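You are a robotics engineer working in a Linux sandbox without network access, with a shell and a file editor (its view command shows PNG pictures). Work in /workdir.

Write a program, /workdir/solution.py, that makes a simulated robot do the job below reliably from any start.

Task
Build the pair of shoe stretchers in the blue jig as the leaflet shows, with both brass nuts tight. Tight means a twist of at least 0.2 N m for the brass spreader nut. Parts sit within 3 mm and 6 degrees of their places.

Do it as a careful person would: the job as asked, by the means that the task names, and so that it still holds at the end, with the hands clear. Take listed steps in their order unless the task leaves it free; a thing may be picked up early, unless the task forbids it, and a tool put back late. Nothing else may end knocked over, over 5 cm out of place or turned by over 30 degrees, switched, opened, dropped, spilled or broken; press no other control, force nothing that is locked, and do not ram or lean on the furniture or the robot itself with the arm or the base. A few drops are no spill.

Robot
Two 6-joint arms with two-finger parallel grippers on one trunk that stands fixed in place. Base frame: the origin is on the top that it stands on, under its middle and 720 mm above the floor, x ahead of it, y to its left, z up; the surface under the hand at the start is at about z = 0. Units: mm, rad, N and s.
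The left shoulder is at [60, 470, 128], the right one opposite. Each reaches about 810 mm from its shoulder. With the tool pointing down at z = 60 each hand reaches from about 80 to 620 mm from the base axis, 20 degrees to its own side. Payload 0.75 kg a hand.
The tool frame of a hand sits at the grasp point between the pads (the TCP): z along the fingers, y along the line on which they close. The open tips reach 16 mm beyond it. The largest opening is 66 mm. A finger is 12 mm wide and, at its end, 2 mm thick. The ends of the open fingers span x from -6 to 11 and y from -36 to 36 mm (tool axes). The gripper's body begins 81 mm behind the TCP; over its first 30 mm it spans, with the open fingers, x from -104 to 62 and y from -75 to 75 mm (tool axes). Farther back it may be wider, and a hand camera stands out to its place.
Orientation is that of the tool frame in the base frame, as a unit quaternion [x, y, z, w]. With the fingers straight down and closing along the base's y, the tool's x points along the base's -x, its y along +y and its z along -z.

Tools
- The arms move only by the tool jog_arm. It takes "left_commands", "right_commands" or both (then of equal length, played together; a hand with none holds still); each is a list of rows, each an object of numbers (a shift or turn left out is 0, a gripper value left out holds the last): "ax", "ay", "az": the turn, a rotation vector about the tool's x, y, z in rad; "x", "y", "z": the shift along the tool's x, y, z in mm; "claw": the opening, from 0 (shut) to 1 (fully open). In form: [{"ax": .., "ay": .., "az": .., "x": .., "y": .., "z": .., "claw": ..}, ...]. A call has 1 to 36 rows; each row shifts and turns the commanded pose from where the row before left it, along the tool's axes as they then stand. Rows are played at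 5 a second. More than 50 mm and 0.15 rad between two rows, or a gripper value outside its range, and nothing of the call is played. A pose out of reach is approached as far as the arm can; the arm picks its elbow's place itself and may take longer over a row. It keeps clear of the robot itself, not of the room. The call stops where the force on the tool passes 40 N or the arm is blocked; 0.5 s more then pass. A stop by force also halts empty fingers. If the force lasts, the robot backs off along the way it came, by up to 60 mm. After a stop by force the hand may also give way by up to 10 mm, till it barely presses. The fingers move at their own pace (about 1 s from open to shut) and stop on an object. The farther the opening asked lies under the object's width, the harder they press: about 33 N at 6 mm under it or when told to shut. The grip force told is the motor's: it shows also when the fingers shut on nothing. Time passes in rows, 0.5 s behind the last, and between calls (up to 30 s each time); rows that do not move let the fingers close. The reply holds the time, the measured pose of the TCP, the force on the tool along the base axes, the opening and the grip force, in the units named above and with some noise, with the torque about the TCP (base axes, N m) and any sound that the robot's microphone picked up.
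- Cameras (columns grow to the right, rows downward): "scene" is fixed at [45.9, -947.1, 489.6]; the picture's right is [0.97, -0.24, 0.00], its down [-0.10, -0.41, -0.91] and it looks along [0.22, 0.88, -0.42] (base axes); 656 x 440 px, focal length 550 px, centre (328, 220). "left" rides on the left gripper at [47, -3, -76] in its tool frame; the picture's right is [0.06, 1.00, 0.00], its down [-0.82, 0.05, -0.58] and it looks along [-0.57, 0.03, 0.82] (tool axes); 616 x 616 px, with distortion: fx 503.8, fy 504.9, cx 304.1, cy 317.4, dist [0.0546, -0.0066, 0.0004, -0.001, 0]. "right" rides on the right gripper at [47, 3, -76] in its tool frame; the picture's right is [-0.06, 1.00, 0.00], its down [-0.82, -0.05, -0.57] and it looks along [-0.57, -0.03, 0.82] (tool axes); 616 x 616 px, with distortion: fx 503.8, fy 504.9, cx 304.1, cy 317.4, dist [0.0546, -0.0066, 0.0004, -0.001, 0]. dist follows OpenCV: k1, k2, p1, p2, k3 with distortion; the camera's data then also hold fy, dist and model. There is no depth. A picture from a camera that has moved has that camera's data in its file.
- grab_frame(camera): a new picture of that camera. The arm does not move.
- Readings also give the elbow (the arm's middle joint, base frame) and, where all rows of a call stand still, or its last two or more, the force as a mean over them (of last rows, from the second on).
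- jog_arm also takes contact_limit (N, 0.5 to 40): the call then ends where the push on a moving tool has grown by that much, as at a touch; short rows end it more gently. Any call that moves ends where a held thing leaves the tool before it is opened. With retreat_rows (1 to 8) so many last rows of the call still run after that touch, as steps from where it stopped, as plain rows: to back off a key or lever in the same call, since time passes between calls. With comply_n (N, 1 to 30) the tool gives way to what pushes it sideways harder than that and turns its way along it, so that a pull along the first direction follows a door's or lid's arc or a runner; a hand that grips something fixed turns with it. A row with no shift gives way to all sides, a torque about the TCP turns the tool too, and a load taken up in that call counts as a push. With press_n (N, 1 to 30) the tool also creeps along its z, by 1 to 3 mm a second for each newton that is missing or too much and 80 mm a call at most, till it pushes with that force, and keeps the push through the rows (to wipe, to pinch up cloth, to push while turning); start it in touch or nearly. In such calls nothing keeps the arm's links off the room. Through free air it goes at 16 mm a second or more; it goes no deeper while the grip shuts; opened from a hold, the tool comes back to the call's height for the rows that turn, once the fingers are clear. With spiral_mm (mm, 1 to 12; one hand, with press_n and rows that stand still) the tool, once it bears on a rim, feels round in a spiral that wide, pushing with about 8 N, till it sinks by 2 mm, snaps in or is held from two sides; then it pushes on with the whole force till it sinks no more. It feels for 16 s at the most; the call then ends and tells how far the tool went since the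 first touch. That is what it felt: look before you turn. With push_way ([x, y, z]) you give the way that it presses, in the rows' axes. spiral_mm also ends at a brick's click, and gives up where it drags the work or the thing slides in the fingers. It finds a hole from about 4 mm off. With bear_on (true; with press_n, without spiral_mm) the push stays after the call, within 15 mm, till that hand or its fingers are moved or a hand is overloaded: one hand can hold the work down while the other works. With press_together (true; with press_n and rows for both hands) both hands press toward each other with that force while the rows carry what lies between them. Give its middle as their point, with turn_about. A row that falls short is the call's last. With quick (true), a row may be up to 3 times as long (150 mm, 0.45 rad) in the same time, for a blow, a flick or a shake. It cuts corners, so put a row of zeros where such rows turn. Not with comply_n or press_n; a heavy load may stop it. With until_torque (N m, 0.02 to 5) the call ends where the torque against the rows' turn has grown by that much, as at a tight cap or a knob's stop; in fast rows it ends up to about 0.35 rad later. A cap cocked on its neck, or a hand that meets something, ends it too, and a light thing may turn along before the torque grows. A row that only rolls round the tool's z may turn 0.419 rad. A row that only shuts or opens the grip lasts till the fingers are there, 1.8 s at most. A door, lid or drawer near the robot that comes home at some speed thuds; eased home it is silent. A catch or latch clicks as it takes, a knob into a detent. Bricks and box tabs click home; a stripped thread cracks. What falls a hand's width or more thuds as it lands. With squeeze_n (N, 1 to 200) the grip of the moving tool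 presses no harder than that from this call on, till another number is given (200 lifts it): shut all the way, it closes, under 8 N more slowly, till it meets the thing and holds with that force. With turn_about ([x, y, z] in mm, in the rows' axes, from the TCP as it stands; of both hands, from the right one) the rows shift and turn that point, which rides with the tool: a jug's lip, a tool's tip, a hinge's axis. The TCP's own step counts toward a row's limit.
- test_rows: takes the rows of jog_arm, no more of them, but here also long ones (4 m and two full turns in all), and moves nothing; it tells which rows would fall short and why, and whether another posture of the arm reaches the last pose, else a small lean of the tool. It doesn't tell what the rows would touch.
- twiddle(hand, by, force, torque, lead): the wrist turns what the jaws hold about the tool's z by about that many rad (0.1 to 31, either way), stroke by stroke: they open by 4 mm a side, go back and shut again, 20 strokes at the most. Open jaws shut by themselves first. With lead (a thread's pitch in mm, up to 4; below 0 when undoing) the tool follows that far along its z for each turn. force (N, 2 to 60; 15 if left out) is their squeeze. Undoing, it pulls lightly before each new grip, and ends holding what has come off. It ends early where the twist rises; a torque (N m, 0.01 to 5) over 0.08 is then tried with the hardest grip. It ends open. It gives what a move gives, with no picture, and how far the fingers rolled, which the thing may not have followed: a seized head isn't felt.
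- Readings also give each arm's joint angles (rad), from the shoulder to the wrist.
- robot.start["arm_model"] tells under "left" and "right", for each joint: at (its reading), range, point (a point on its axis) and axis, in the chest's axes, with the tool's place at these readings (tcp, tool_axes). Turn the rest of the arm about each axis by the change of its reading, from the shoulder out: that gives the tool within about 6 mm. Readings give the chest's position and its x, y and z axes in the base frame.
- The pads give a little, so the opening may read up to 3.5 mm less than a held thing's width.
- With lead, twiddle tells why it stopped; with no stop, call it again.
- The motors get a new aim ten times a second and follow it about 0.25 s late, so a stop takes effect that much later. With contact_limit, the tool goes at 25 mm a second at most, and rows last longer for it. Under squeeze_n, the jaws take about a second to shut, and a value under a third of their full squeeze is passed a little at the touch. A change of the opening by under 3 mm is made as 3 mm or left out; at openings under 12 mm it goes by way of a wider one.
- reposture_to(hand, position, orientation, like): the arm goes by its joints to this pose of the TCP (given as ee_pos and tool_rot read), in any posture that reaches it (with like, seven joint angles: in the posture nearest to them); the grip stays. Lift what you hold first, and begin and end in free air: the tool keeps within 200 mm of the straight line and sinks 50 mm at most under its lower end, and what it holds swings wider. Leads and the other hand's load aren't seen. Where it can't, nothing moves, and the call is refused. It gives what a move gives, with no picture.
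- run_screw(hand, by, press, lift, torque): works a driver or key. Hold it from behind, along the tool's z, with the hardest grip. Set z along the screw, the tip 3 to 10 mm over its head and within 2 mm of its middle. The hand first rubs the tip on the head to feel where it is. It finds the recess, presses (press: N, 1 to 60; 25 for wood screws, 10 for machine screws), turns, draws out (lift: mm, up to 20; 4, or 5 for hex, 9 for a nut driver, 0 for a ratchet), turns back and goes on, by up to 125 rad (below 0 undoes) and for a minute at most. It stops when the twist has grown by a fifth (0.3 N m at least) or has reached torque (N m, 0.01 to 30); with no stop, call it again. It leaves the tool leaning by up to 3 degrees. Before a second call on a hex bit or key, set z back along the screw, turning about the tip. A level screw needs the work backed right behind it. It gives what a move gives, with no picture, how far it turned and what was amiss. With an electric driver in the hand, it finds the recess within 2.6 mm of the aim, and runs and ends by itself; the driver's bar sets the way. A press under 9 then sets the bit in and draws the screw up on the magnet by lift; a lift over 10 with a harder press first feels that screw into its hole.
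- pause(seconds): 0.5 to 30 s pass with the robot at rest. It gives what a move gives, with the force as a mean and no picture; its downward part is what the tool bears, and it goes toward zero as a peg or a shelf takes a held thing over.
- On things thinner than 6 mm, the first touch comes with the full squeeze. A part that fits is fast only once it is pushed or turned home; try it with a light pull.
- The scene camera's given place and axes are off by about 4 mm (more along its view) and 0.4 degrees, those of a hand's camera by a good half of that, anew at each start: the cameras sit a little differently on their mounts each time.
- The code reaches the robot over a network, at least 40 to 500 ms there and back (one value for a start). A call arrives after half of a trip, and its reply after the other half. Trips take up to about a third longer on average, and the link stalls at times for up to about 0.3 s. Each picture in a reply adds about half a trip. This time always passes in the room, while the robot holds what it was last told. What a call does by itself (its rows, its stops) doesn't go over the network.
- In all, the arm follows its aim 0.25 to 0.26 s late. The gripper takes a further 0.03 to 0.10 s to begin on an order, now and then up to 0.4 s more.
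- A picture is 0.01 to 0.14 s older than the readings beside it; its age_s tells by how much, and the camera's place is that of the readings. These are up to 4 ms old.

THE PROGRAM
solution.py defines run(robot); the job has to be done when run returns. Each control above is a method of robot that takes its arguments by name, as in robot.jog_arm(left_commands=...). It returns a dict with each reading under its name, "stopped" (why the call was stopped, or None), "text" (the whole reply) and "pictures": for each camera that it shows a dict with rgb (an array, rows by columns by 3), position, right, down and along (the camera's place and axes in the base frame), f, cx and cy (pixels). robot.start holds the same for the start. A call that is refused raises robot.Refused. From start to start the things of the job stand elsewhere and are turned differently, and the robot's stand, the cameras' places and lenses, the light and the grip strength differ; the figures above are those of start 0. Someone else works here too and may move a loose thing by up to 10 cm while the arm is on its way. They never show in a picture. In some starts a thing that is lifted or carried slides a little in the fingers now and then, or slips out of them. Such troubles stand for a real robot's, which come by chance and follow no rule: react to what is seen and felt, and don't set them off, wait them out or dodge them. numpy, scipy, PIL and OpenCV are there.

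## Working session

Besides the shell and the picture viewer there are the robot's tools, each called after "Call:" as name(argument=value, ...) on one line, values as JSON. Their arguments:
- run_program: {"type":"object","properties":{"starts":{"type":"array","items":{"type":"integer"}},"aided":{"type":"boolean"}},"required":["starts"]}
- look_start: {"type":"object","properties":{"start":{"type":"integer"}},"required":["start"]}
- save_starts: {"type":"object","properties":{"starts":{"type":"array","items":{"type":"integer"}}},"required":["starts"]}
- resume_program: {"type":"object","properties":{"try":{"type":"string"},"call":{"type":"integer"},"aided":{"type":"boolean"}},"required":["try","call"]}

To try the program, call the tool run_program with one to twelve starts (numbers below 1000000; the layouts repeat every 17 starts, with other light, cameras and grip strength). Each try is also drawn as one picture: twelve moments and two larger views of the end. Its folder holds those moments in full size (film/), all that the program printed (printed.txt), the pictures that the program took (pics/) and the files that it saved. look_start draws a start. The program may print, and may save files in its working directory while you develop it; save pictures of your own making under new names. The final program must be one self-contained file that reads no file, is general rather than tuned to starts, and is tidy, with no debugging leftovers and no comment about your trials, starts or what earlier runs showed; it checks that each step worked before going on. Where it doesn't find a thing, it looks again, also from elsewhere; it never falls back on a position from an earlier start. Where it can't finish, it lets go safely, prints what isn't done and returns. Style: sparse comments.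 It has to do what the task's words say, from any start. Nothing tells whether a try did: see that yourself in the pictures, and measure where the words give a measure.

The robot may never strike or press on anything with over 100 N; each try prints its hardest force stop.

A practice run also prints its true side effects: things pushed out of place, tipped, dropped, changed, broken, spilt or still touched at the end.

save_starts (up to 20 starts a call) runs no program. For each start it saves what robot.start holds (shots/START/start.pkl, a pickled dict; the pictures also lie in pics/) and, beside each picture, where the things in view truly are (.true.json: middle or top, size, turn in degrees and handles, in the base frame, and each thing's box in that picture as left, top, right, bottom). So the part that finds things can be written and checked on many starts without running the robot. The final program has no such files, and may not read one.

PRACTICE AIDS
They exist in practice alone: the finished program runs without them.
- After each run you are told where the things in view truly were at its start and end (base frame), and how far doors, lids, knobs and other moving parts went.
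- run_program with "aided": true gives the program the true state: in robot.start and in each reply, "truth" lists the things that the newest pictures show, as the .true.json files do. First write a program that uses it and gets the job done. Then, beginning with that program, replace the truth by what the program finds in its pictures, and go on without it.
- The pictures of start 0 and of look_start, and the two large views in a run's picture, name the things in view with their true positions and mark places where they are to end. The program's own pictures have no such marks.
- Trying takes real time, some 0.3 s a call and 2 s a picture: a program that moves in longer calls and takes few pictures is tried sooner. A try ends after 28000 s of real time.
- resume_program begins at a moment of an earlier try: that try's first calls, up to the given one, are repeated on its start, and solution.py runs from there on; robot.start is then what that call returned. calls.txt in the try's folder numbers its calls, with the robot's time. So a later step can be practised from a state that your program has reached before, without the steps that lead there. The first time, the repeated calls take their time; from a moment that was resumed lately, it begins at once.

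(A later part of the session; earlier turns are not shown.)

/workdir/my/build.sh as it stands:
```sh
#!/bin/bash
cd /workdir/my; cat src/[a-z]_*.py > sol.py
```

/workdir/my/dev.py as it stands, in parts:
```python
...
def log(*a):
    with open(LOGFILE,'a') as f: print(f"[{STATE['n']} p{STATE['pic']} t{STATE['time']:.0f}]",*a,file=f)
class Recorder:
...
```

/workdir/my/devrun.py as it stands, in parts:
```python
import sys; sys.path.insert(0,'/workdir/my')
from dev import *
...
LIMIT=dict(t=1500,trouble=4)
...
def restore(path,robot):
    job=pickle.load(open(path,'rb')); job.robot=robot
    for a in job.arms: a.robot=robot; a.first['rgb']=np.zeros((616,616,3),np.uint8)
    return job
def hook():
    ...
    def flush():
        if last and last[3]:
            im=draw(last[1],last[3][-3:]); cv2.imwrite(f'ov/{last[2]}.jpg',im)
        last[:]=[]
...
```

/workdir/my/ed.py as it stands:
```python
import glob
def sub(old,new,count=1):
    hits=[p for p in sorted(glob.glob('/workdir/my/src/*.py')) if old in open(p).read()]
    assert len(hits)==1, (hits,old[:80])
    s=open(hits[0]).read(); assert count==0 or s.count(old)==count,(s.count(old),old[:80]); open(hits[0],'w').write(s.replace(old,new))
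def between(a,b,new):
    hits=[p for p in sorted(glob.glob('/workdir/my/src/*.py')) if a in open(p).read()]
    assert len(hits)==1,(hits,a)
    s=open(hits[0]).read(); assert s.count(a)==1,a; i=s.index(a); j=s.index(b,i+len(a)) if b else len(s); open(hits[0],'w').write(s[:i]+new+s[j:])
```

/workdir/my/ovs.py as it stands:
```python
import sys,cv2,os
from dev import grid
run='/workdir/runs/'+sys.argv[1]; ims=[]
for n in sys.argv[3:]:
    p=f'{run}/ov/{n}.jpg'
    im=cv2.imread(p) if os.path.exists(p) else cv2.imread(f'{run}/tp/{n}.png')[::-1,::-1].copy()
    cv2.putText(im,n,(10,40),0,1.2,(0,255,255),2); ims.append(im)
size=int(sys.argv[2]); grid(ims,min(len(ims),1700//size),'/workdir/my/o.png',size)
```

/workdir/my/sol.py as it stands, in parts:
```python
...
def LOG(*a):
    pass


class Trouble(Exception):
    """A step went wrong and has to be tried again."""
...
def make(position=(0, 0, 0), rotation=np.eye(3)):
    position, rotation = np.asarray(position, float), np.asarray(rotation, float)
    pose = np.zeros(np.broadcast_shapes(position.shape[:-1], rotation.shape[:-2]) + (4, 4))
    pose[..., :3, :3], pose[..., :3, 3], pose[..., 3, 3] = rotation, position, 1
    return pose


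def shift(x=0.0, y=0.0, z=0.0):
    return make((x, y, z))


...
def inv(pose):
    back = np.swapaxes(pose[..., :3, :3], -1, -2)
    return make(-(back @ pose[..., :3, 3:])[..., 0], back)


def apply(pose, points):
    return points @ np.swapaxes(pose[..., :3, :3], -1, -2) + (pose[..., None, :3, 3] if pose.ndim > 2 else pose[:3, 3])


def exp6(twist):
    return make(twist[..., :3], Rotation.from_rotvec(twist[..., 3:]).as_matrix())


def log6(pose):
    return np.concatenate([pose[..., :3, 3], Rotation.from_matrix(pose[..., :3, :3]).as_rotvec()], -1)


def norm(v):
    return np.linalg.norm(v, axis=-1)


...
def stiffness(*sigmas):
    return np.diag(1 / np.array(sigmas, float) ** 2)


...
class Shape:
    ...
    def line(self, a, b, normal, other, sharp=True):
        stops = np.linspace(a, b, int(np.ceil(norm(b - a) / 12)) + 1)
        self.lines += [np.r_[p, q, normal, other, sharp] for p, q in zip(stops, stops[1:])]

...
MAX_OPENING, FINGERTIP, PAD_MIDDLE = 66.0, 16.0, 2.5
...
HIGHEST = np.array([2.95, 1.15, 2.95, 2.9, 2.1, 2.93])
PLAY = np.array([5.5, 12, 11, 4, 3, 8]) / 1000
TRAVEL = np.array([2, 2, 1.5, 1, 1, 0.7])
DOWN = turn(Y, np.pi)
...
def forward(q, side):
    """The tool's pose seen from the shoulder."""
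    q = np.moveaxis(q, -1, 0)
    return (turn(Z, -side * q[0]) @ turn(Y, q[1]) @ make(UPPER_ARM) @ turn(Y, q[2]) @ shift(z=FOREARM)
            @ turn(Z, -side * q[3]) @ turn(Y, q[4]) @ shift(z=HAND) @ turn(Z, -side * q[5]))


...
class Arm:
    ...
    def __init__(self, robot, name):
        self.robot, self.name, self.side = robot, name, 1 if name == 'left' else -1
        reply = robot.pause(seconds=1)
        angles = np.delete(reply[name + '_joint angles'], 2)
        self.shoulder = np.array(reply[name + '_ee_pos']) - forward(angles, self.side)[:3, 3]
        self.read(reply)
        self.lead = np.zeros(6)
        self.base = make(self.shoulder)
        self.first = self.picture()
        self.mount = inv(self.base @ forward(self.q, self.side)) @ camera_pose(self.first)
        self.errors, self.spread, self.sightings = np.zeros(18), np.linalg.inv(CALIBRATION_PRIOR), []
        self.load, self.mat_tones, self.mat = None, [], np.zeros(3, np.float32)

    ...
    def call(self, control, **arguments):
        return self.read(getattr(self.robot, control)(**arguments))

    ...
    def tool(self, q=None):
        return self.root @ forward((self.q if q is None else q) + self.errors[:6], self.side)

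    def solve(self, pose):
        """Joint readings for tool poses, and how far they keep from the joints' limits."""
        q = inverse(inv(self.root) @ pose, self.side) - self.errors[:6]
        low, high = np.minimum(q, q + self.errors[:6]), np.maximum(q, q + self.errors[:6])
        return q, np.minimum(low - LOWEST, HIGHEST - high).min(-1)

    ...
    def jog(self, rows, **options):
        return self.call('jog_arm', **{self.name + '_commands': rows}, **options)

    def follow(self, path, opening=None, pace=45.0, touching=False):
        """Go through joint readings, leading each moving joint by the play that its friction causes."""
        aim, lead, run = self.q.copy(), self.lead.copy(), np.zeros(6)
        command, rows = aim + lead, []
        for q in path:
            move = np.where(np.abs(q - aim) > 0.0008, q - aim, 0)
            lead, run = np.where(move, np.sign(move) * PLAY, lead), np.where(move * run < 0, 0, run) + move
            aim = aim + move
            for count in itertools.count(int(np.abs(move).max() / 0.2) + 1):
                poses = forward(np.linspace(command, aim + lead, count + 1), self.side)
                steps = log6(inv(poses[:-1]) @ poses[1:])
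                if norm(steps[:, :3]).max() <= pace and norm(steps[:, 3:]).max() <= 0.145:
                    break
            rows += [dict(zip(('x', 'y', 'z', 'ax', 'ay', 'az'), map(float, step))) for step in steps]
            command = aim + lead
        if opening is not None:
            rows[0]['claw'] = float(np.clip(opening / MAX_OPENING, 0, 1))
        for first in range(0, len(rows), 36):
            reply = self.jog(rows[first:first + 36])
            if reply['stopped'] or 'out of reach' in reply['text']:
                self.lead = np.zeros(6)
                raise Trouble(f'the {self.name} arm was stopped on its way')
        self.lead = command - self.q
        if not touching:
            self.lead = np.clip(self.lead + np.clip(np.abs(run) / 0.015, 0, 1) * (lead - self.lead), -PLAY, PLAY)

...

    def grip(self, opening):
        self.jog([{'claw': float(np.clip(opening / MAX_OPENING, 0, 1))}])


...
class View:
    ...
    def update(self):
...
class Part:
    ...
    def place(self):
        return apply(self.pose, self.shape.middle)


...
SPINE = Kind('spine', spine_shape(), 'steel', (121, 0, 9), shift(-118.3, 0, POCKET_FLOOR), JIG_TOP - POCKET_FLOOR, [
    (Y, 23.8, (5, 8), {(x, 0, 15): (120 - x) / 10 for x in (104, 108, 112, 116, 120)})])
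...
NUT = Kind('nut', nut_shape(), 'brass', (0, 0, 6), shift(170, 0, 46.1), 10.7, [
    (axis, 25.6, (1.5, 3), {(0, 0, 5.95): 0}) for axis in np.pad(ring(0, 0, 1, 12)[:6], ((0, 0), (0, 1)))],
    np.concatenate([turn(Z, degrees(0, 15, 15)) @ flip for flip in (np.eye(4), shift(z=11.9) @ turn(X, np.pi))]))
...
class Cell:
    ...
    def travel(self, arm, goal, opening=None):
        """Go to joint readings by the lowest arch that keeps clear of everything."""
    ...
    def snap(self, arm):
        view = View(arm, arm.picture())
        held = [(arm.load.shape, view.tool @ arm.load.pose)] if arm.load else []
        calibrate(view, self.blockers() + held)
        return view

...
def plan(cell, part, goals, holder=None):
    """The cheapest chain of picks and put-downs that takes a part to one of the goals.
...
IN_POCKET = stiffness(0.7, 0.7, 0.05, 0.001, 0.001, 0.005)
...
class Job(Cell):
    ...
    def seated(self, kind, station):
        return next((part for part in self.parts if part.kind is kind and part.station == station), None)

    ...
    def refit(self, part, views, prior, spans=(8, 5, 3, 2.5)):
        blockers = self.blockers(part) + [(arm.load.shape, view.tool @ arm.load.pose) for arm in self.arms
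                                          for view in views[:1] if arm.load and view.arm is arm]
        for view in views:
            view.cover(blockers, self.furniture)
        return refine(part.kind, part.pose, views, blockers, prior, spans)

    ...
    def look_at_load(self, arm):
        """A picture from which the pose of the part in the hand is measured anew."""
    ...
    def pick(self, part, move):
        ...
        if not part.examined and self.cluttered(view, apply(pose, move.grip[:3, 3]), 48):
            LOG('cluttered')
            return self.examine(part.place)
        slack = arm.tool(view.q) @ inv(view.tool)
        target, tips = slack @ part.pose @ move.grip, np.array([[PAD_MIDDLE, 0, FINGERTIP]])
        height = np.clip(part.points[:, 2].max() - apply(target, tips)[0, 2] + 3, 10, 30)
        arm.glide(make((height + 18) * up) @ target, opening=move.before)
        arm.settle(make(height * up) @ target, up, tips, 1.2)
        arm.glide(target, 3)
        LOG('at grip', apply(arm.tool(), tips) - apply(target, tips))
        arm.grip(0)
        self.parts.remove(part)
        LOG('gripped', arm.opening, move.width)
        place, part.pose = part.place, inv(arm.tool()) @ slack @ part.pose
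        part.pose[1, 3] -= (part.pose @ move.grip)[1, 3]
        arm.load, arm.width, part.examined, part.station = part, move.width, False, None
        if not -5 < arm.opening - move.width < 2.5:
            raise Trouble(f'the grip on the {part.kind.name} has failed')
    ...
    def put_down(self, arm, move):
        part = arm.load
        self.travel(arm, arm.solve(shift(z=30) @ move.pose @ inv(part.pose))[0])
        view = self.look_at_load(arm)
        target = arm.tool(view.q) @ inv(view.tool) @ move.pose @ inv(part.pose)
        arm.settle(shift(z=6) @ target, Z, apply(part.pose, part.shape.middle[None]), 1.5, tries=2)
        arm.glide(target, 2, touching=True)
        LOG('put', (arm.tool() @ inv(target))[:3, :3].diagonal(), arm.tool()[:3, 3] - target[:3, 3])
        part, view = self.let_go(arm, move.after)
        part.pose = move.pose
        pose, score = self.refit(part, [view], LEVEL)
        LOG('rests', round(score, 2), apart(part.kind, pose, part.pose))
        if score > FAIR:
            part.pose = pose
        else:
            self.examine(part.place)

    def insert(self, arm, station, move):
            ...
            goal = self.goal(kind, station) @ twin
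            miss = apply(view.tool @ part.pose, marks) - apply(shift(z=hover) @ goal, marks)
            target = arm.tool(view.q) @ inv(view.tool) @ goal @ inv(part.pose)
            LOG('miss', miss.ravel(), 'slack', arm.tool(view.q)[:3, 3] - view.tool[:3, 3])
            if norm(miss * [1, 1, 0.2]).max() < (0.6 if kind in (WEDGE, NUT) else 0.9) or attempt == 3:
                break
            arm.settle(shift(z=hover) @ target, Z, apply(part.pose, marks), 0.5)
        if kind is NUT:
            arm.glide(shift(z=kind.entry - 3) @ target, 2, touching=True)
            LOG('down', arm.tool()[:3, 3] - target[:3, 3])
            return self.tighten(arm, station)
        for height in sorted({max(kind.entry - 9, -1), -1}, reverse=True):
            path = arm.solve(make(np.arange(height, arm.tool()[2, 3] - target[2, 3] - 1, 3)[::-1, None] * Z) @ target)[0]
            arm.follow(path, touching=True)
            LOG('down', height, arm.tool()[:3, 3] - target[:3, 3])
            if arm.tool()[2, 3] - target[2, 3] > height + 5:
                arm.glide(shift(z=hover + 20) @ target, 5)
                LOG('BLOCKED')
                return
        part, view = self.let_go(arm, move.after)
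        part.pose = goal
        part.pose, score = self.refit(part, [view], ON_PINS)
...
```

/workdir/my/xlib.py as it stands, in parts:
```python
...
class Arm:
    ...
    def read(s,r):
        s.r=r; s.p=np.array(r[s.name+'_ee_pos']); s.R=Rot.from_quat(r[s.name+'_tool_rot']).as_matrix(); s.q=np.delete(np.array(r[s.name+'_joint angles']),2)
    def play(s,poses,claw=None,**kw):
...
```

```bash
cd /workdir/my; python3 - <<'E'
from ed import *
sub("PLAY = np.array([5.5, 12, 11, 4, 3, 8]) / 1000\n","PLAY = np.array([5, 11.5, 9, 3, 1, 4.3]) / 1000\nSWAY = np.array([10, 0, 0, 8, 0, 8]) / 1000\n")
sub("""        self.lead = np.zeros(6)
        self.base = make(self.shoulder)""","""        self.sag, self.approaches = np.zeros(6), 0
        self.restart()
        self.base = make(self.shoulder)""")
between("    def follow(self, path","    def grip(self, opening):",'''    def restart(self):
        self.command, self.aim, self.way = self.q.copy(), self.q.copy(), np.zeros(6)

    def follow(self, path, opening=None, gain=1.0):
        """Go through joint readings, leading each joint by its sag and, the way it moves, by its friction's play.

        The sag is corrected by this share of what is missed at the end; with none, the hand may be touching.
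        """
        run, rows = np.zeros(6), []
        for q in path:
            move = np.where(np.abs(q - self.aim) > 0.0008, q - self.aim, 0)
            self.way, run = np.where(move, np.sign(move), self.way), np.where(move * run < 0, 0, run) + move
            self.aim = self.aim + move
            command = self.aim + self.sag + self.way * PLAY
            for count in itertools.count(int(np.abs(move).max() / 0.2) + 1):
                poses = forward(np.linspace(self.command, command, count + 1), self.side)
                steps = log6(inv(poses[:-1]) @ poses[1:])
                if norm(steps[:, :3]).max() <= 45 and norm(steps[:, 3:]).max() <= 0.145:
                    break
            rows += [dict(zip(('x', 'y', 'z', 'ax', 'ay', 'az'), map(float, step))) for step in steps]
            self.command = command
        if opening is not None:
            rows[0]['claw'] = float(np.clip(opening / MAX_OPENING, 0, 1))
        for first in range(0, len(rows), 36):
            reply = self.jog(rows[first:first + 36])
            if reply['stopped'] or 'out of reach' in reply['text']:
                self.restart()
                raise Trouble(f'the {self.name} arm was stopped on its way')
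        LOG('arrived', self.name, gain, self.lag.round(1), *(v.round(4).tolist() for v in (self.q, self.command - self.q, run)))
        if gain and norm(self.lag) > 16:
            raise Trouble(f'the {self.name} arm is held up by something')
        self.sag = self.sag + gain * np.clip(np.abs(run) / 0.008, 0, 1) * (self.aim - self.q)
        self.approaches *= gain < 1

    @property
    def lag(self):
        return (self.tool() - self.tool(self.aim))[:3, 3]

    def glide(self, target, step=12.0, **options):
        """Go in a straight line."""
        start = self.tool(self.aim)
        twist = log6(inv(start) @ target)
        count = int(max(norm(twist[:3]) / step, norm(twist[3:]) / 0.1)) + 1
        path, margin = self.solve(start @ exp6(np.linspace(0, twist, count + 1)[1:]))
        if margin.min() < -0.1 or np.abs(np.diff([self.aim, *path], axis=0)).max() > 1:
            raise Trouble(f'the {self.name} arm cannot go that way')
        self.follow(path, **options)

    def settle(self, target, up, points, tolerance, tries=5):
        """Come down onto a pose, always in the same way, till these points of the tool's frame are in place."""
        path = self.solve(make(np.outer((18, 18, 15, 12, 9, 6, 3, 0), up)) @ target)[0]
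        path += np.outer((1, 1, 0.67, 0.33, 0, 0, 0, 0), SWAY)
        for _ in range(tries):
            self.follow(path, gain=1 / min(self.approaches + 1, 4))
            self.approaches += 1
            miss = apply(self.tool(), points) - apply(target, points)
            LOG('settle', self.approaches, miss.ravel())
            if norm(miss * [1, 1, 0.3]).max() < tolerance:
                break

    def roll(self, angle, step=0.4, **options):
        """Turn the hand about its own axis. Tells whether it was stopped."""
        count = int(abs(angle) / step) + 1
        stopped = self.jog([{'az': float(angle / count)}] * count, **options)['stopped']
        self.command[5] = self.aim[5] = self.q[5] if stopped else self.command[5] - self.side * angle
        return stopped

''')
sub("""arm.glide(target, 2, touching=True)
        LOG('put'""","""arm.glide(target, 2, gain=0)
        LOG('put'""")
sub("arm.follow(path, touching=True)","arm.follow(path, gain=0)")
sub("arm.glide(shift(z=kind.entry - 3) @ target, 2, touching=True)","arm.glide(shift(z=kind.entry - 3) @ target, 2, gain=0)")
sub("        arm.glide(target, 3)\n","        arm.glide(target, 3, gain=0)\n")
E
./build.sh; cd ..; cat > solution.py <<'E'
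import sys; sys.path.insert(0,'/workdir/my')
from dev import *
from sol import *
import devrun
def nut(robot):
    robot=Recorder(robot); flush=devrun.hook(); devrun.LIMIT.update(t=1e9,trouble=99)
    job=devrun.restore('/workdir/runs/012_start8/ck/501.pkl',robot)
    for a in job.arms:
        r=a.call('pause',seconds=0.5); a.call('reposture_to',hand=a.name,position=r[a.name+'_ee_pos'],orientation=r[a.name+'_tool_rot']); a.sag,a.approaches=np.zeros(6),0; a.restart()
    self=job; arm=[a for a in job.arms if a.load][0]; station=1; part=arm.load; kind=NUT
    move=plan(job,part,job.goal(NUT,1)@NUT.twins,arm)
    twin=inv(self.goal(kind,station))@move.pose; hover=kind.entry+4
    marks=np.array([apply(inv(twin),np.zeros(3))])
    self.travel(arm,arm.solve(shift(z=hover+22)@move.pose@inv(part.pose))[0])
    spine=self.seated(SPINE,station)
    def look(tag):
        view=self.look_at_load(arm)
        pose,score=self.refit(spine,[view],IN_POCKET,(6,4,3)); spine.pose=pose
        goal=self.goal(kind,station)@twin
        miss=apply(view.tool@part.pose,marks)-apply(goal,marks)
        log(tag,'miss',miss.ravel(),'tilt',(view.tool@part.pose)[:2,2]*57)
        return view,goal,miss
    for k in range(4):
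        view,goal,miss=look('hover')
        target=arm.tool(view.q)@inv(view.tool)@goal@inv(part.pose)
        if k and norm(miss[0,:2])<0.8: break
        arm.settle(shift(z=hover)@target,Z,apply(part.pose,marks),0.6)
    last=[None]; rd=arm.read
    def read(r): last[0]=r; return rd(r)
    arm.read=read
    def rep(tag,*a):
        r=last[0]
        log(tag,*a,'pos',arm.tool()[:3,3]-target[:3,3],'q6',round(arm.q[5],3),'F',np.array(r['left_ft_force']),'M',np.array(r['left_moment']),'w',arm.opening,r['left_grasp_force'],[l for l in r['text'].split('\n') if 'sound' in l or 'heard' in l])
    arm.glide(shift(z=3.6)@target,3,gain=0); rep('down')
    def height():
        view=self.snap(arm); arm.load=None
        nut=Part(NUT,self.goal(NUT,station)@shift(z=2.5)); 
        pose,score=self.refit(nut,[view],stiffness(.5,.5,6,.01,.01,.01),(14,9,6,4,3))
        log('nut',round(score,2),log6(inv(self.goal(NUT,station))@pose)[:3])
    stops=0; z=5.6
    for stroke in range(12):
        room=2.8+arm.side*arm.q[5]
        for h in range(2):
            st=arm.roll(room/2,0.25,until_torque=0.2+0.1*stops); rep('roll',st)
            if st: break
        if st:
            log(last[0]['text'][:400]); arm.call('pause',seconds=1); rep('pause'); stops+=1
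        arm.grip(34); rep('open'); height()
        arm.roll(-(2.8-arm.side*arm.q[5])); rep('back')
        if stops>=4: break
        z=max(z-0.8,0)
        want=make(target[:3,3]+Z*(z+1.5),arm.tool(arm.aim)[:3,:3])
        miss=arm.tool()[:3,3]-want[:3,3]
        if norm(miss*[1,1,.5])>1.2: arm.settle(want,Z,np.zeros((1,3)),1.0,3)
        rep('ready')
        arm.grip(0); rep('grip')
        arm.glide(shift(z=-0.9)@arm.tool(arm.aim),gain=0)
    flush()
def run(robot):
    try: nut(robot)
    except Exception: log(traceback.format_exc()); print(traceback.format_exc()[-500:])
E
```

```text
(no output)
```

Call:
resume_program(try="012_start8", call=501)

```text
start 8: the program ran to its end; ended at 1183 s after 82 calls; force stops 0; side effects: none; picture: runs/016_start8/film.png
truly, at the start (base frame, mm): stretcher spine middle [343.0, 175.0, 39.0], turned -90.0 degrees; cedar toe half middle [407.0, -233.0, 27.0], turned -90.0 degrees; cedar toe half middle [407.0, -166.0, 27.0], turned -90.0 degrees; cedar heel block middle [249.0, -150.0, 32.0], turned 167.0 degrees; spreader wedge middle [456.0, 368.0, 24.0], turned -27.0 degrees; stretcher spine middle [343.0, 270.0, 39.0], turned -90.0 degrees; cedar toe half middle [440.0, -451.0, 22.0], turned 138.0 degrees; cedar toe half middle [407.0, -301.0, 27.0], turned -90.0 degrees; cedar heel block middle [222.0, -301.0, 32.0], turned 155.0 degrees; spreader wedge middle [348.0, 365.0, 24.0], turned -90.0 degrees; brass spreader nut middle [282.0, 401.0, 17.0], turned -11.0 degrees; brass spreader nut middle [235.0, -392.0, 17.0], turned -10.0 degrees; stretcher jig middle [348.0, 0.0, 18.0], turned -90.0 degrees; stretcher board middle [348.0, 0.0, 11.0], turned -90.0 degrees; leaflet middle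 [640.0, -19.0, 133.0], turned -90.0 degrees
truly, at the end (base frame, mm): stretcher spine middle [333.0, -55.0, 50.0], turned -90.0 degrees; cedar toe half middle [423.0, 81.0, 42.0], turned -90.0 degrees; cedar toe half middle [423.0, 29.0, 42.0], turned -89.0 degrees; cedar heel block middle [254.0, 54.0, 46.0], turned -90.0 degrees; spreader wedge middle [401.0, 55.0, 53.0], turned 90.0 degrees; stretcher spine middle [334.0, 55.0, 50.0], turned -90.0 degrees; cedar toe half middle [422.0, -28.0, 42.0], turned -90.0 degrees; cedar toe half middle [422.0, -81.0, 42.0], turned -90.0 degrees; cedar heel block middle [252.0, -56.0, 46.0], turned -90.0 degrees; spreader wedge middle [400.0, -54.0, 54.0], turned 90.0 degrees; brass spreader nut middle [401.0, 55.0, 73.0], turned 108.0 degrees; brass spreader nut middle [235.0, -392.0, 17.0], turned -11.0 degrees; stretcher jig middle [348.0, 0.0, 18.0], turned -90.0 degrees; stretcher board middle [348.0, 0.0, 11.0], turned -90.0 degrees; leaflet middle [640.0, -19.0, 133.0], turned -90.0 degrees
y", line 54, in nut
    if norm(miss*[1,1,.5])>1.2: arm.settle(want,Z,np.zeros((1,3)),1.0,3)
                                ~~~~~~~~~~^^^^^^^^^^^^^^^^^^^^^^^^^^^^^^
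  File "/workdir/my/sol.py", line 438, in settle
    self.follow(path, gain=1 / min(self.approaches + 1, 4))
    ~~~~~~~~~~~^^^^^^^^^^^^^^^^^^^^^^^^^^^^^^^^^^^^^^^^^^^^
  File "/workdir/my/sol.py", line 415, in follow
    raise Trouble(f'the {self.name} arm is held up by something')
sol.Trouble: the left arm is held up by something
```

```bash
cd /workdir; grep -v "arrived" runs/016_start8/log.txt | sed 's/  */ /g' | cut -c1-230 | head -100
```

```text
[4 p-1 t1022] plan nut 0.3 3 [(0, 0, 0), (1, 0, 0)]
[6 p0 t1028] load 0.69 (6, 6, 0.25) [-0.04 -0.04 0.79 -0.26 -1.33 -0.17] 25.0
[6 p0 t1028] hover miss [-0.77 2.34 22.82] tilt [-0.37 -0.85]
[7 p0 t1031] settle 1 [-0.54 0.47 -1.48]
[8 p0 t1033] settle 2 [ 1.17 0.36 -2.86]
[9 p0 t1036] settle 3 [-0.5 0.57 -4.21]
[10 p0 t1038] settle 4 [-0.19 0.06 -2.79]
[11 p0 t1040] settle 5 [-0.94 -0.14 -4.22]
[12 p1 t1040] load 0.68 (6, 6, 0.25) [ 0.25 -0.07 -0.78 -0.09 1.02 0.16] 25.0
[12 p1 t1040] hover miss [-0.78 -0.17 10.63] tilt [ 0.87 -0.77]
[13 p1 t1043] settle 6 [0.49 0.16 1.72]
[14 p1 t1046] settle 7 [0.03 0.7 0.81]
[15 p1 t1048] settle 8 [-0.33 0.31 0.53]
[16 p2 t1048] load 0.69 (6, 6, 0.25) [ 0.04 -0.1 0.13 -0.04 -0.81 0.14] 25.0
[16 p2 t1048] hover miss [-0.15 0.29 14.24] tilt [-0.6 0.4]
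[17 p2 t1050] down pos [ 0.03 -0.38 6.13] q6 0.391 F [-0.2 -0.2 3.1] M [ 0.12 0. -0.11] w 25.0 26.4 []
[18 p2 t1053] roll None pos [ 0.36 -0.2 5.79] q6 -1.195 F [ 2.5 -3.1 3.1] M [0.17 0.05 0.14] w 25.0 27.5 []
[19 p2 t1055] roll None pos [ 0.47 -1. 5.02] q6 -2.789 F [ 2.5 -4. 5.6] M [0.08 0.06 0.13] w 25.0 26.8 []
[20 p2 t1056] open pos [-0.26 0.28 4.66] q6 -2.794 F [-4.2 4.4 -0.5] M [-0.11 -0.04 0.08] w 34.0 0.0 []
[21 p3 t1056] nut 0.63 [ 0.02 -0.72 4.19]
[22 p3 t1060] back pos [-0.68 1.04 3.03] q6 2.78 F [-2.9 2.9 -0.7] M [-0.05 -0.08 -0.08] w 34.0 0.1 []
[23 p3 t1062] settle 9 [-0.18 -0.94 3.8 ]
[24 p3 t1065] settle 10 [-0.89 0.22 1.19]
[24 p3 t1065] ready pos [-0.89 0.22 7.49] q6 2.798 F [ 0.4 -2.5 2.3] M [0.08 0.08 0.06] w 34.0 0.1 []
[25 p3 t1066] grip pos [-0.79 0.8 7.1 ] q6 2.796 F [ 3.2 -5.2 5.4] M [ 0.2 -0.04 0.13] w 24.8 27.0 []
[27 p3 t1070] roll None pos [0.75 0.12 7.34] q6 0.003 F [-9. 8.4 -0.3] M [-0.14 -0.1 0.16] w 24.8 26.8 []
[28 p3 t1073] roll None pos [-1.29 -0.22 5.72] q6 -2.797 F [-4.1 2.9 0.5] M [-0.09 -0.04 0.14] w 24.8 27.1 []
[29 p3 t1074] open pos [-1.5 0.37 5.61] q6 -2.8 F [-8.2 9.6 -1.4] M [-0.13 -0.04 0.09] w 33.8 0.0 []
[30 p4 t1074] nut 0.23 [-0.05 -0.62 2.76]
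[31 p4 t1078] back pos [-0.4 0.67 3.98] q6 2.783 F [-2.4 2.6 0.2] M [-0.05 -0.11 -0.05] w 33.8 0.0 []
[31 p4 t1078] ready pos [-0.4 0.67 3.98] q6 2.783 F [-2.4 2.6 0.2] M [-0.05 -0.11 -0.05] w 33.8 0.0 []
[32 p4 t1080] grip pos [-0.5 0.97 3.88] q6 2.788 F [ 1.3 -1.7 2.3] M [ 0.05 0.08 -0.12] w 24.5 26.9 []
[34 p4 t1085] roll None pos [ 0.73 -0.41 3.51] q6 0.011 F [-4.6 4.7 0.2] M [-0.22 -0.14 0.09] w 24.0 27.6 []
[35 p4 t1088] roll None pos [-1.02 1.06 3.06] q6 -2.782 F [-6. 6.3 -0.1] M [ 0.02 -0.17 0.13] w 24.0 27.3 []
[36 p4 t1089] open pos [0.1 1.57 3.25] q6 -2.794 F [-5.3 6.7 -1.1] M [-0.05 0.06 0.05] w 33.8 0.1 []
[37 p5 t1089] nut 0.66 [-0. -0.07 2.76]
[38 p5 t1093] back pos [0.6 1.38 3.04] q6 2.789 F [-2.1 3.3 -0.6] M [ 0.01 -0.03 -0.11] w 33.8 0.0 []
[39 p5 t1095] settle 11 [ 0.63 -0.16 3.92]
[40 p5 t1098] settle 12 [-0.49 0.51 3.2 ]
[41 p5 t1100] settle 13 [1.33 1.81 2.4 ]
[41 p5 t1100] ready pos [1.33 1.81 7.1 ] q6 2.797 F [ 1.1 -1.3 3. ] M [0.04 0.09 0.04] w 33.8 0.0 []
[42 p5 t1101] grip pos [0.12 0.9 6.61] q6 2.796 F [ 2.3 -3.2 4.3] M [0.04 0.13 0.01] w 24.1 27.0 []
[44 p5 t1106] roll None pos [1.05 0.01 6.15] q6 0.011 F [-5.3 5. 0. ] M [-0.19 -0.12 0.11] w 24.0 26.9 []
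[45 p5 t1110] roll None pos [0.13 0.49 5.33] q6 -2.789 F [ 0.2 -2.1 4.2] M [0.15 0.07 0.13] w 24.0 26.8 []
[46 p5 t1111] open pos [0.42 0.59 4.81] q6 -2.794 F [ 1.8 -3.3 2.8] M [0.02 0.08 0.07] w 33.8 0.0 []
[47 p6 t1111] nut 0.23 [0.36 0.07 1.1 ]
[48 p6 t1115] back pos [-0.31 1.34 1.68] q6 2.786 F [-2. 2.5 0.9] M [-0.09 -0.03 -0.13] w 33.8 0.1 []
[49 p6 t1117] settle 14 [-0.37 -0.02 2.28]
[49 p6 t1117] ready pos [-0.37 -0.02 6.18] q6 2.796 F [ 0.8 -2.1 2.4] M [0.03 0.09 0.14] w 33.8 0.0 []
[50 p6 t1118] grip pos [-0.19 1.47 5.02] q6 2.797 F [-7.6 9.4 0.5] M [-0.12 -0.14 0.1 ] w 24.1 27.4 []
[52 p6 t1122] roll None pos [1.04 0.2 5.15] q6 0.008 F [ 1.5 -2.6 3.6] M [ 0.07 -0.01 0.14] w 24.0 26.8 []
[53 p6 t1126] roll None pos [-0.8 0.46 3.52] q6 -2.795 F [-2.5 1.7 2.4] M [-0.04 -0.09 0.13] w 24.0 26.8 []
[54 p6 t1127] open pos [-0.71 0.86 3.19] q6 -2.797 F [-6. 8. -0.4] M [-0.12 -0.08 0.06] w 34.0 0.1 []
[55 p7 t1127] nut 0.24 [0.21 0.05 0.71]
[56 p7 t1131] back pos [-1.03 1.92 1.46] q6 2.778 F [-3.9 2.2 1.2] M [ 0.1 0.03 -0.08] w 34.0 0.1 []
[57 p7 t1133] settle 15 [0.4 1.09 2.48]
[58 p7 t1136] settle 16 [-0.68 0.18 3.16]
[59 p7 t1138] settle 17 [-0.49 0.47 1.63]
[59 p7 t1138] ready pos [-0.49 0.47 4.73] q6 2.795 F [ 1.1 -2.1 2.9] M [0.12 0.05 0.07] w 34.0 0.0 []
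[60 p7 t1139] grip pos [-0.08 0.76 4.24] q6 2.794 F [ 3.5 -4.2 6. ] M [0.05 0.06 0.07] w 24.1 27.0 []
[62 p7 t1143] roll None pos [0.52 0.28 4.11] q6 0.005 F [-6.8 7.1 0.9] M [-0.06 -0.16 0.09] w 24.0 26.9 []
[63 p7 t1146] roll None pos [-0.3 0.16 2.71] q6 -2.794 F [-1.1 0.6 2.5] M [-0.02 -0.12 0.12] w 24.0 27.3 []
[64 p7 t1147] open pos [-0.01 0.46 1.87] q6 -2.803 F [-0.1 -1.3 2.9] M [-0.05 0.03 0.09] w 33.8 0.1 []
[65 p8 t1147] nut 0.26 [ 0.1 -0.13 0.02]
[66 p8 t1151] back pos [-0.1 0.44 0.49] q6 2.787 F [ 2.2 -4.1 2.4] M [ 0.1 0.04 -0.1 ] w 33.8 0.0 []
[66 p8 t1151] ready pos [-0.1 0.44 0.49] q6 2.787 F [ 2.2 -4.1 2.4] M [ 0.1 0.04 -0.1 ] w 33.8 0.0 []
[67 p8 t1152] grip pos [-0.11 1.03 0.26] q6 2.792 F [-6.8 7.7 0.2] M [-0.15 -0.18 -0.12] w 24.1 26.9 []
[69 p8 t1158] roll None pos [ 1.03 -0.34 0.32] q6 0.014 F [ 7.5 -11.4 4.5] M [0.12 0.03 0.11] w 24.1 27.4 []
[70 p8 t1161] roll None pos [-0.71 0.22 -1.2 ] q6 -2.786 F [ 2.2 -4.6 3.8] M [ 0.1 -0.02 0.14] w 24.0 26.9 []
[71 p8 t1162] open pos [-1.14 1.6 -0.85] q6 -2.791 F [-8.6 9.7 -1. ] M [-0.11 -0.01 0.09] w 33.8 0.0 []
[72 p9 t1162] nut 0.24 [ 0.18 0. -1.01]
[73 p9 t1166] back pos [-0.41 0.71 -2.02] q6 2.783 F [ 4. -6. 2.1] M [ 0.11 0.01 -0.06] w 33.8 0.0 []
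[74 p9 t1168] settle 18 [-0.26 -0.34 2.2 ]
[74 p9 t1168] ready pos [-0.26 -0.34 3.7 ] q6 2.799 F [-0.2 -1.7 3. ] M [0.06 0.12 0.08] w 33.8 0.0 []
[75 p9 t1169] grip pos [-0.17 0.24 2.67] q6 2.798 F [-6.8 9.1 0.8] M [-0.13 -0.17 0.06] w 24.0 27.1 []
[77 p9 t1175] STOPPED jog_arm stopped in row 12 (left hand): the held thing left the tool; the commanded pose is now the measured one
[77 p9 t1175] roll stopped in row 12 (left hand): the held thing left the tool; the commanded pose is now the measured one pos [-12.73 -0.68 6.64] q6 0.183 F [-2.6 4.2 0.1] M [-0.05 -0.09 -0.02] w 0.0 20.7 []
[77 p9 t1175] time: 1174.9
left_ee_pos: [390.8, 57.1, 90.6]
left_tool_rot: [0.357, 0.933, 0.035, -0.014]
left_ft_force: [-2.6, 4.2, 0.1]
left_moment: [-0.05, -0.09, -0.02]
left_gripper_width: 0.0
left_grasp_force: 20.7
left_joint angles: [0.913, 0.717, 0.0, 0.937, -0.045, 1.548, 0.183]
left_elbow: [208.0, 278.2, 315.0]
right_ee_pos: [285.3, -322.4, 216.4]
right_tool_rot: [0.002, 1.0, -0.001, -0.007]
right_ft_fo
[78 p9 t1177] pause pos [-12.73 -0.49 6.64] q6 0.183 F [0.5 0.9 0.7] M [-0.06 -0.08 0.01] w 0.0 20.7 []
[79 p9 t1178] open pos [-18.38 -4.41 6.4 ] q6 0.19 F [-3.1 0.8 0.8] M [-0.08 0.01 0.08] w 33.8 0.0 []
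[80 p10 t1178] nut 0.09 [0.08 0.09 2.46]
[81 p10 t1181] back pos [-15.97 -10.01 11.1 ] q6 2.787 F [ 3.1 -7.6 3.7] M [-0.07 0.09 -0.25] w 34.2 0.2 []
[82 p10 t1183] Traceback (most recent call last):
 File "solution.py", line 60, in run
 try: nut(robot)
 ~~~^^^^^^^
 File "solution.py", line 54, in nut
 if norm(miss*[1,1,.5])>1.2: arm.settle(want,Z,np.zeros((1,3)),1.0,3)
 ~~~~~~~~~~^^^^^^^^^^^^^^^^^^^^^^^^^^^^^^
```

```bash
cd /workdir; head -3 runs/016_start8/calls.txt | cut -c1-200; sed -n '570,580p' runs/016_start8/calls.txt | cut -c1-160; cd my; python3 ovs.py 016_start8 400 2 4 5 8 9 10; ls ../runs/016_start8/ov
```

```text
1 1.6 s pause
2 1.9 s grab_frame
3 3.7 s pause
570 1157.8 s jog_arm
571 1160.9 s jog_arm
572 1162.0 s jog_arm
573 1162.2 s grab_frame
574 1165.9 s jog_arm
575 1168.2 s jog_arm
576 1169.3 s jog_arm
577 1170.3 s jog_arm
578 1174.9 s jog_arm
579 1176.7 s pause
580 1178.2 s jog_arm
0.jpg
1.jpg
2.jpg
3.jpg
4.jpg
5.jpg
6.jpg
7.jpg
8.jpg
9.jpg
```

View /workdir/my/o.png

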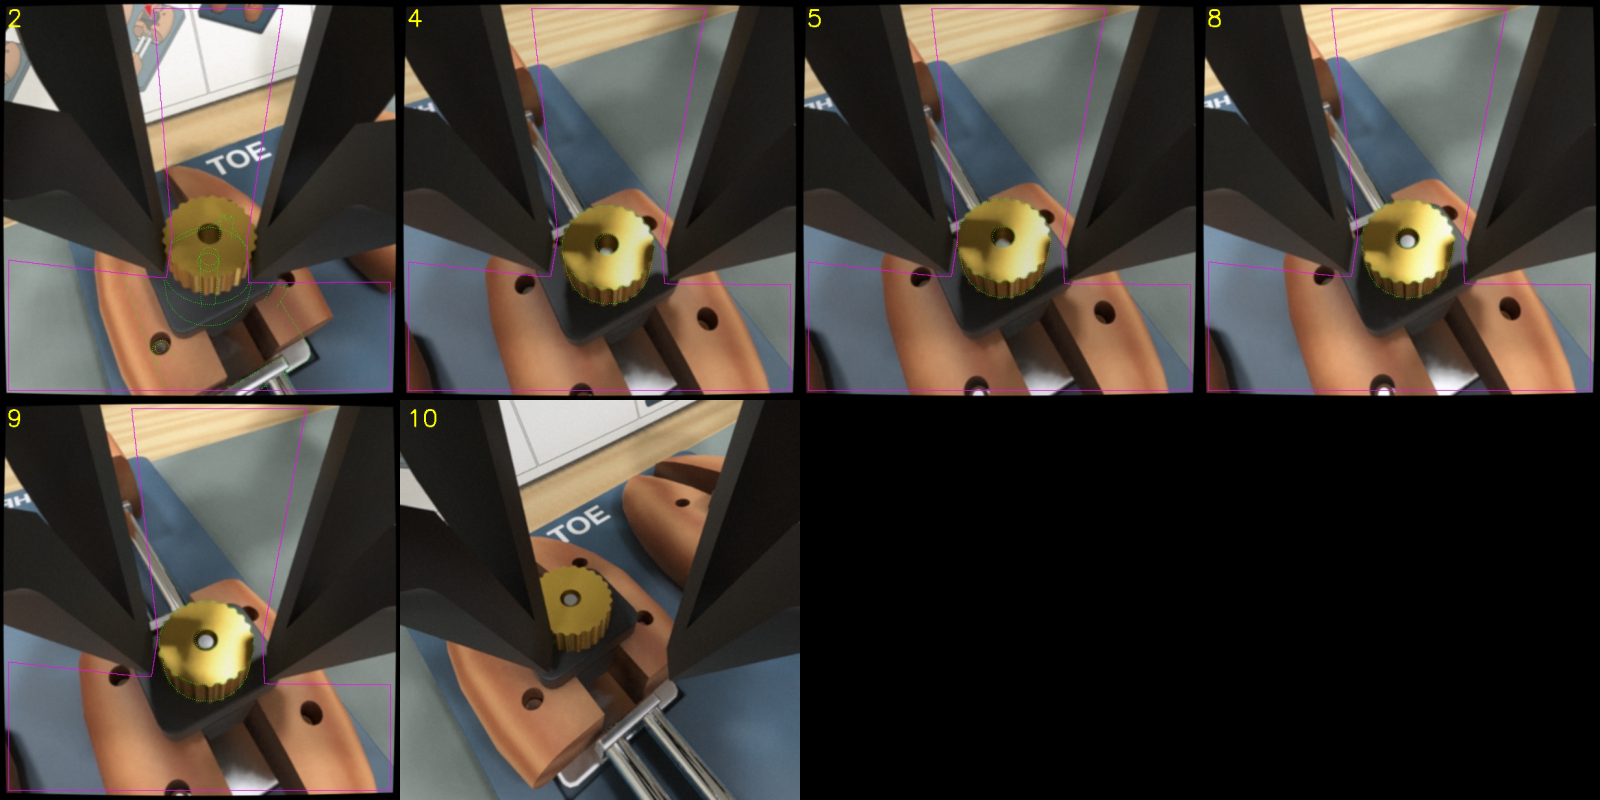

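```bash
cd /workdir; cat > solution.py <<'E'
import sys; sys.path.insert(0,'/workdir/my')
from dev import *
def run(robot):
    robot=Recorder(robot)
    def rep(tag,r):
        log(tag,np.array(r['left_ee_pos']),'q6',r['left_joint angles'][6],'F',np.array(r['left_ft_force']),'M',np.array(r['left_moment']),r['left_gripper_width'],r['left_grasp_force'],r['stopped'],[l for l in r['text'].split('\n') if 'sound' in l or 'heard' in l])
        return r
    j=lambda rows,**k: robot.jog_arm(left_commands=rows,**k)
    rep('low',j([{'z':1}]*2))
    rep('grip',j([{'claw':0}]))
    for k in range(40):
        r=rep('step',j([{'az':0.04}]*2))
        if r['stopped']: break
E
```

```text
(no output)
```

Call:
resume_program(try="016_start8", call=575)

```text
start 8: the program ran to its end; ended at 1216 s after 42 calls; force stops 0; side effects: tree nut is still touched; picture: runs/017_start8/film.png
truly, at the start (base frame, mm): stretcher spine middle [343.0, 175.0, 39.0], turned -90.0 degrees; cedar toe half middle [407.0, -233.0, 27.0], turned -90.0 degrees; cedar toe half middle [407.0, -166.0, 27.0], turned -90.0 degrees; cedar heel block middle [249.0, -150.0, 32.0], turned 167.0 degrees; spreader wedge middle [456.0, 368.0, 24.0], turned -27.0 degrees; stretcher spine middle [343.0, 270.0, 39.0], turned -90.0 degrees; cedar toe half middle [440.0, -451.0, 22.0], turned 138.0 degrees; cedar toe half middle [407.0, -301.0, 27.0], turned -90.0 degrees; cedar heel block middle [222.0, -301.0, 32.0], turned 155.0 degrees; spreader wedge middle [348.0, 365.0, 24.0], turned -90.0 degrees; brass spreader nut middle [282.0, 401.0, 17.0], turned -11.0 degrees; brass spreader nut middle [235.0, -392.0, 17.0], turned -10.0 degrees; stretcher jig middle [348.0, 0.0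, 18.0], turned -90.0 degrees; stretcher board middle [348.0, 0.0, 11.0], turned -90.0 degrees; leaflet middle [640.0, -19.0, 133.0], turned -90.0 degrees
truly, at the end (base frame, mm): stretcher spine middle [332.0, -55.0, 50.0], turned -90.0 degrees; cedar toe half middle [423.0, 80.0, 42.0], turned -90.0 degrees; cedar toe half middle [423.0, 28.0, 41.0], turned -90.0 degrees; cedar heel block middle [254.0, 54.0, 46.0], turned -90.0 degrees; spreader wedge middle [401.0, 54.0, 54.0], turned 89.0 degrees; stretcher spine middle [334.0, 54.0, 50.0], turned -90.0 degrees; cedar toe half middle [422.0, -28.0, 42.0], turned -90.0 degrees; cedar toe half middle [422.0, -81.0, 42.0], turned -90.0 degrees; cedar heel block middle [252.0, -56.0, 46.0], turned -90.0 degrees; spreader wedge middle [400.0, -54.0, 54.0], turned 90.0 degrees; brass spreader nut middle [401.0, 54.0, 73.0], turned 105.0 degrees; brass spreader nut middle [235.0, -392.0, 17.0], turned -11.0 degrees; stretcher jig middle [348.0, 0.0, 18.0], turned -90.0 degrees; stretcher board middle [348.0, 0.0, 11.0], turned -90.0 degrees; leaflet middle [640.0, -19.0, 133.0], turned -90.0 degrees
```

```bash
cd /workdir; cat runs/017_start8/log.txt | sed 's/  */ /g' | cut -c1-200
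```

```text
[1 p-1 t1169] low [402.9 57.6 84.1] q6 2.798 F [ 1.5 -1.8 2.7] M [0.07 0.1 0.08] 33.8 0.1 None []
[2 p-1 t1170] grip [402.9 58.5 83.6] q6 2.798 F [-8.1 9.9 0.2] M [-0.15 -0.23 0.06] 24.1 26.9 None []
[3 p-1 t1172] step [403. 58.6 83.6] q6 2.721 F [-1.2 1. 3.7] M [0.07 0.1 0.15] 24.1 27.0 None []
[4 p-1 t1173] step [403.1 58.6 83.6] q6 2.642 F [-2.3 1.6 2.5] M [0.06 0.09 0.19] 24.1 26.8 None []
[5 p-1 t1174] step [403.2 58.6 83.6] q6 2.56 F [-0.6 -0.8 3. ] M [0.09 0.12 0.13] 24.1 26.7 None []
[6 p-1 t1175] step [403.3 58.6 83.6] q6 2.48 F [-0.4 0.1 3.6] M [0.06 0.15 0.15] 24.1 27.0 None []
[7 p-1 t1176] step [403.4 58.6 83.5] q6 2.403 F [-1.1 0.4 3.8] M [0.08 0.14 0.17] 24.1 27.1 None []
[8 p-1 t1177] step [403.5 58.8 83.7] q6 2.321 F [-6.8 7.8 0.4] M [-0.2 -0.15 0.17] 24.1 27.5 None []
[9 p-1 t1178] step [403.6 58.8 83.6] q6 2.239 F [-5.6 5.2 1.3] M [-0.1 -0.09 0.2 ] 24.1 27.2 None []
[10 p-1 t1180] step [403.6 58.9 83.6] q6 2.164 F [-1.3 -1.1 3.6] M [0.14 0.09 0.21] 24.1 26.5 None []
[11 p-1 t1181] step [403.7 58.9 83.6] q6 2.087 F [-5.3 5.3 0.6] M [-0.09 -0.09 0.22] 24.1 27.1 None []
[12 p-1 t1182] step [403.8 58.9 83.6] q6 2.009 F [-4.8 4.9 -0.4] M [-0.03 0.04 0.22] 24.1 26.8 None []
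[13 p-1 t1183] step [403.9 58.8 83.6] q6 1.929 F [-8. 8.9 0.6] M [-0.22 -0.18 0.32] 24.1 27.4 None []
[14 p-1 t1184] step [404. 58.8 83.6] q6 1.845 F [-7.1 7.6 0.5] M [-0.15 -0.17 0.27] 24.1 27.2 None []
[15 p-1 t1185] step [404.2 58.5 83.6] q6 1.765 F [-8.9 9.5 0.4] M [-0.06 -0.21 0.29] 24.1 26.8 None []
[16 p-1 t1186] step [404.2 58.5 83.4] q6 1.691 F [ 5.6 -7.6 7. ] M [0.11 0.1 0.4 ] 24.1 26.9 None []
[17 p-1 t1188] step [404.3 58.4 83.5] q6 1.614 F [-7.2 6.6 0.7] M [-0.18 -0.16 0.43] 24.1 26.4 None []
[18 p-1 t1189] step [404.5 58.4 83.4] q6 1.534 F [-1.5 1.3 1.6] M [0.03 0.07 0.52] 24.1 27.0 None []
[19 p-1 t1190] step [404.9 58.5 83.6] q6 1.457 F [-7.5 6.5 0.2] M [-0.12 -0.06 0.51] 24.3 27.5 None []
[20 p-1 t1191] step [405.4 58.7 83.6] q6 1.372 F [-0.2 0.7 1.3] M [0. 0.1 0.45] 24.7 26.8 None []
[21 p-1 t1192] step [405.6 58.7 83.5] q6 1.292 F [-0.1 -0.5 1.2] M [0. 0.06 0.4 ] 24.8 26.3 None []
[22 p-1 t1193] step [405.6 58.6 83.5] q6 1.21 F [-1.5 -0.2 0.7] M [-0.08 0.01 0.31] 25.0 26.9 None []
[23 p-1 t1194] step [405.6 58.6 83.4] q6 1.124 F [-1.2 0.6 1. ] M [0.03 0. 0.24] 24.8 27.4 None []
[24 p-1 t1196] step [405.6 58.5 83.4] q6 1.04 F [-0.8 -0.8 0.6] M [0.01 0.01 0.18] 24.7 27.5 None []
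[25 p-1 t1197] step [405.3 58.1 82.9] q6 0.962 F [ 6.1 -7.7 3.9] M [0.05 0.08 0.08] 24.1 26.7 None []
[26 p-1 t1198] step [405.1 58. 82.9] q6 0.89 F [-2.9 3.6 -0.3] M [-0.2 -0.18 0.33] 24.1 27.5 None []
[27 p-1 t1199] step [404.8 58.1 83. ] q6 0.812 F [-2.8 1.7 0.1] M [-0.17 -0.16 0.47] 24.1 26.9 None []
[28 p-1 t1200] step [404.5 57.8 82.8] q6 0.726 F [ 6.4 -10. 5.2] M [0.19 0.02 0.29] 24.7 27.1 None []
[29 p-1 t1201] step [403.7 57.8 82.7] q6 0.646 F [-8.1 9.2 -0.7] M [-0.15 -0.1 0.33] 24.8 26.9 None []
[30 p-1 t1202] step [404.5 57.2 82.4] q6 0.569 F [ 4.7 -7.4 3.5] M [0.1 0.06 0.34] 25.0 26.8 None []
[31 p-1 t1203] step [403.7 57.9 82.4] q6 0.482 F [ 2.5 -6.1 3.6] M [0.19 0.03 0.18] 24.8 27.1 None []
[32 p-1 t1204] step [403.7 57.8 82.3] q6 0.403 F [ 2.5 -4.7 2.2] M [0.09 0.05 0.18] 24.7 26.8 None []
[33 p-1 t1206] step [404.1 57.1 82.1] q6 0.323 F [ 4.2 -6.7 3.5] M [0.12 0.05 0.09] 24.3 27.1 None []
[34 p-1 t1207] step [403.3 58.1 82.2] q6 0.25 F [-3.6 2.3 -0.2] M [ 0. -0.03 0.37] 24.0 26.9 None []
[35 p-1 t1208] step [403.1 57.7 81.9] q6 0.176 F [ 5. -7.7 5. ] M [0.17 0.04 0.49] 24.1 26.4 None []
[36 p-1 t1209] step [403. 57.8 81.7] q6 0.093 F [-1. -2.5 2.6] M [-0.07 -0.12 0.41] 24.5 26.1 None []
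[37 p-1 t1210] step [402.5 58.4 82. ] q6 0.012 F [-9.1 8.3 1. ] M [-0.06 -0.11 0.36] 24.8 26.8 None []
[38 p-1 t1211] step [402. 59.3 81.8] q6 -0.075 F [-0.5 -1.4 3. ] M [0.13 0.04 0.16] 24.8 27.3 None []
[39 p-1 t1212] step [402.1 60. 81.8] q6 -0.15 F [ 3.5 -6.6 7. ] M [ 0.05 -0.05 0.22] 24.0 27.1 None []
[40 p-1 t1214] step [402.3 61. 81.9] q6 -0.234 F [-2.5 1.5 4.9] M [-0.11 -0.11 0.3 ] 23.6 26.7 None []
[41 p-1 t1215] step [402.3 62. 81.9] q6 -0.311 F [-1.5 -0.7 6.4] M [0.3 0.01 0.4 ] 23.5 26.6 None []
[42 p-1 t1216] step [402.3 62.5 81.4] q6 -0.4 F [ 1.7 -3. 6.9] M [ 0.17 -0.01 0.2 ] 23.1 26.7 None []
```

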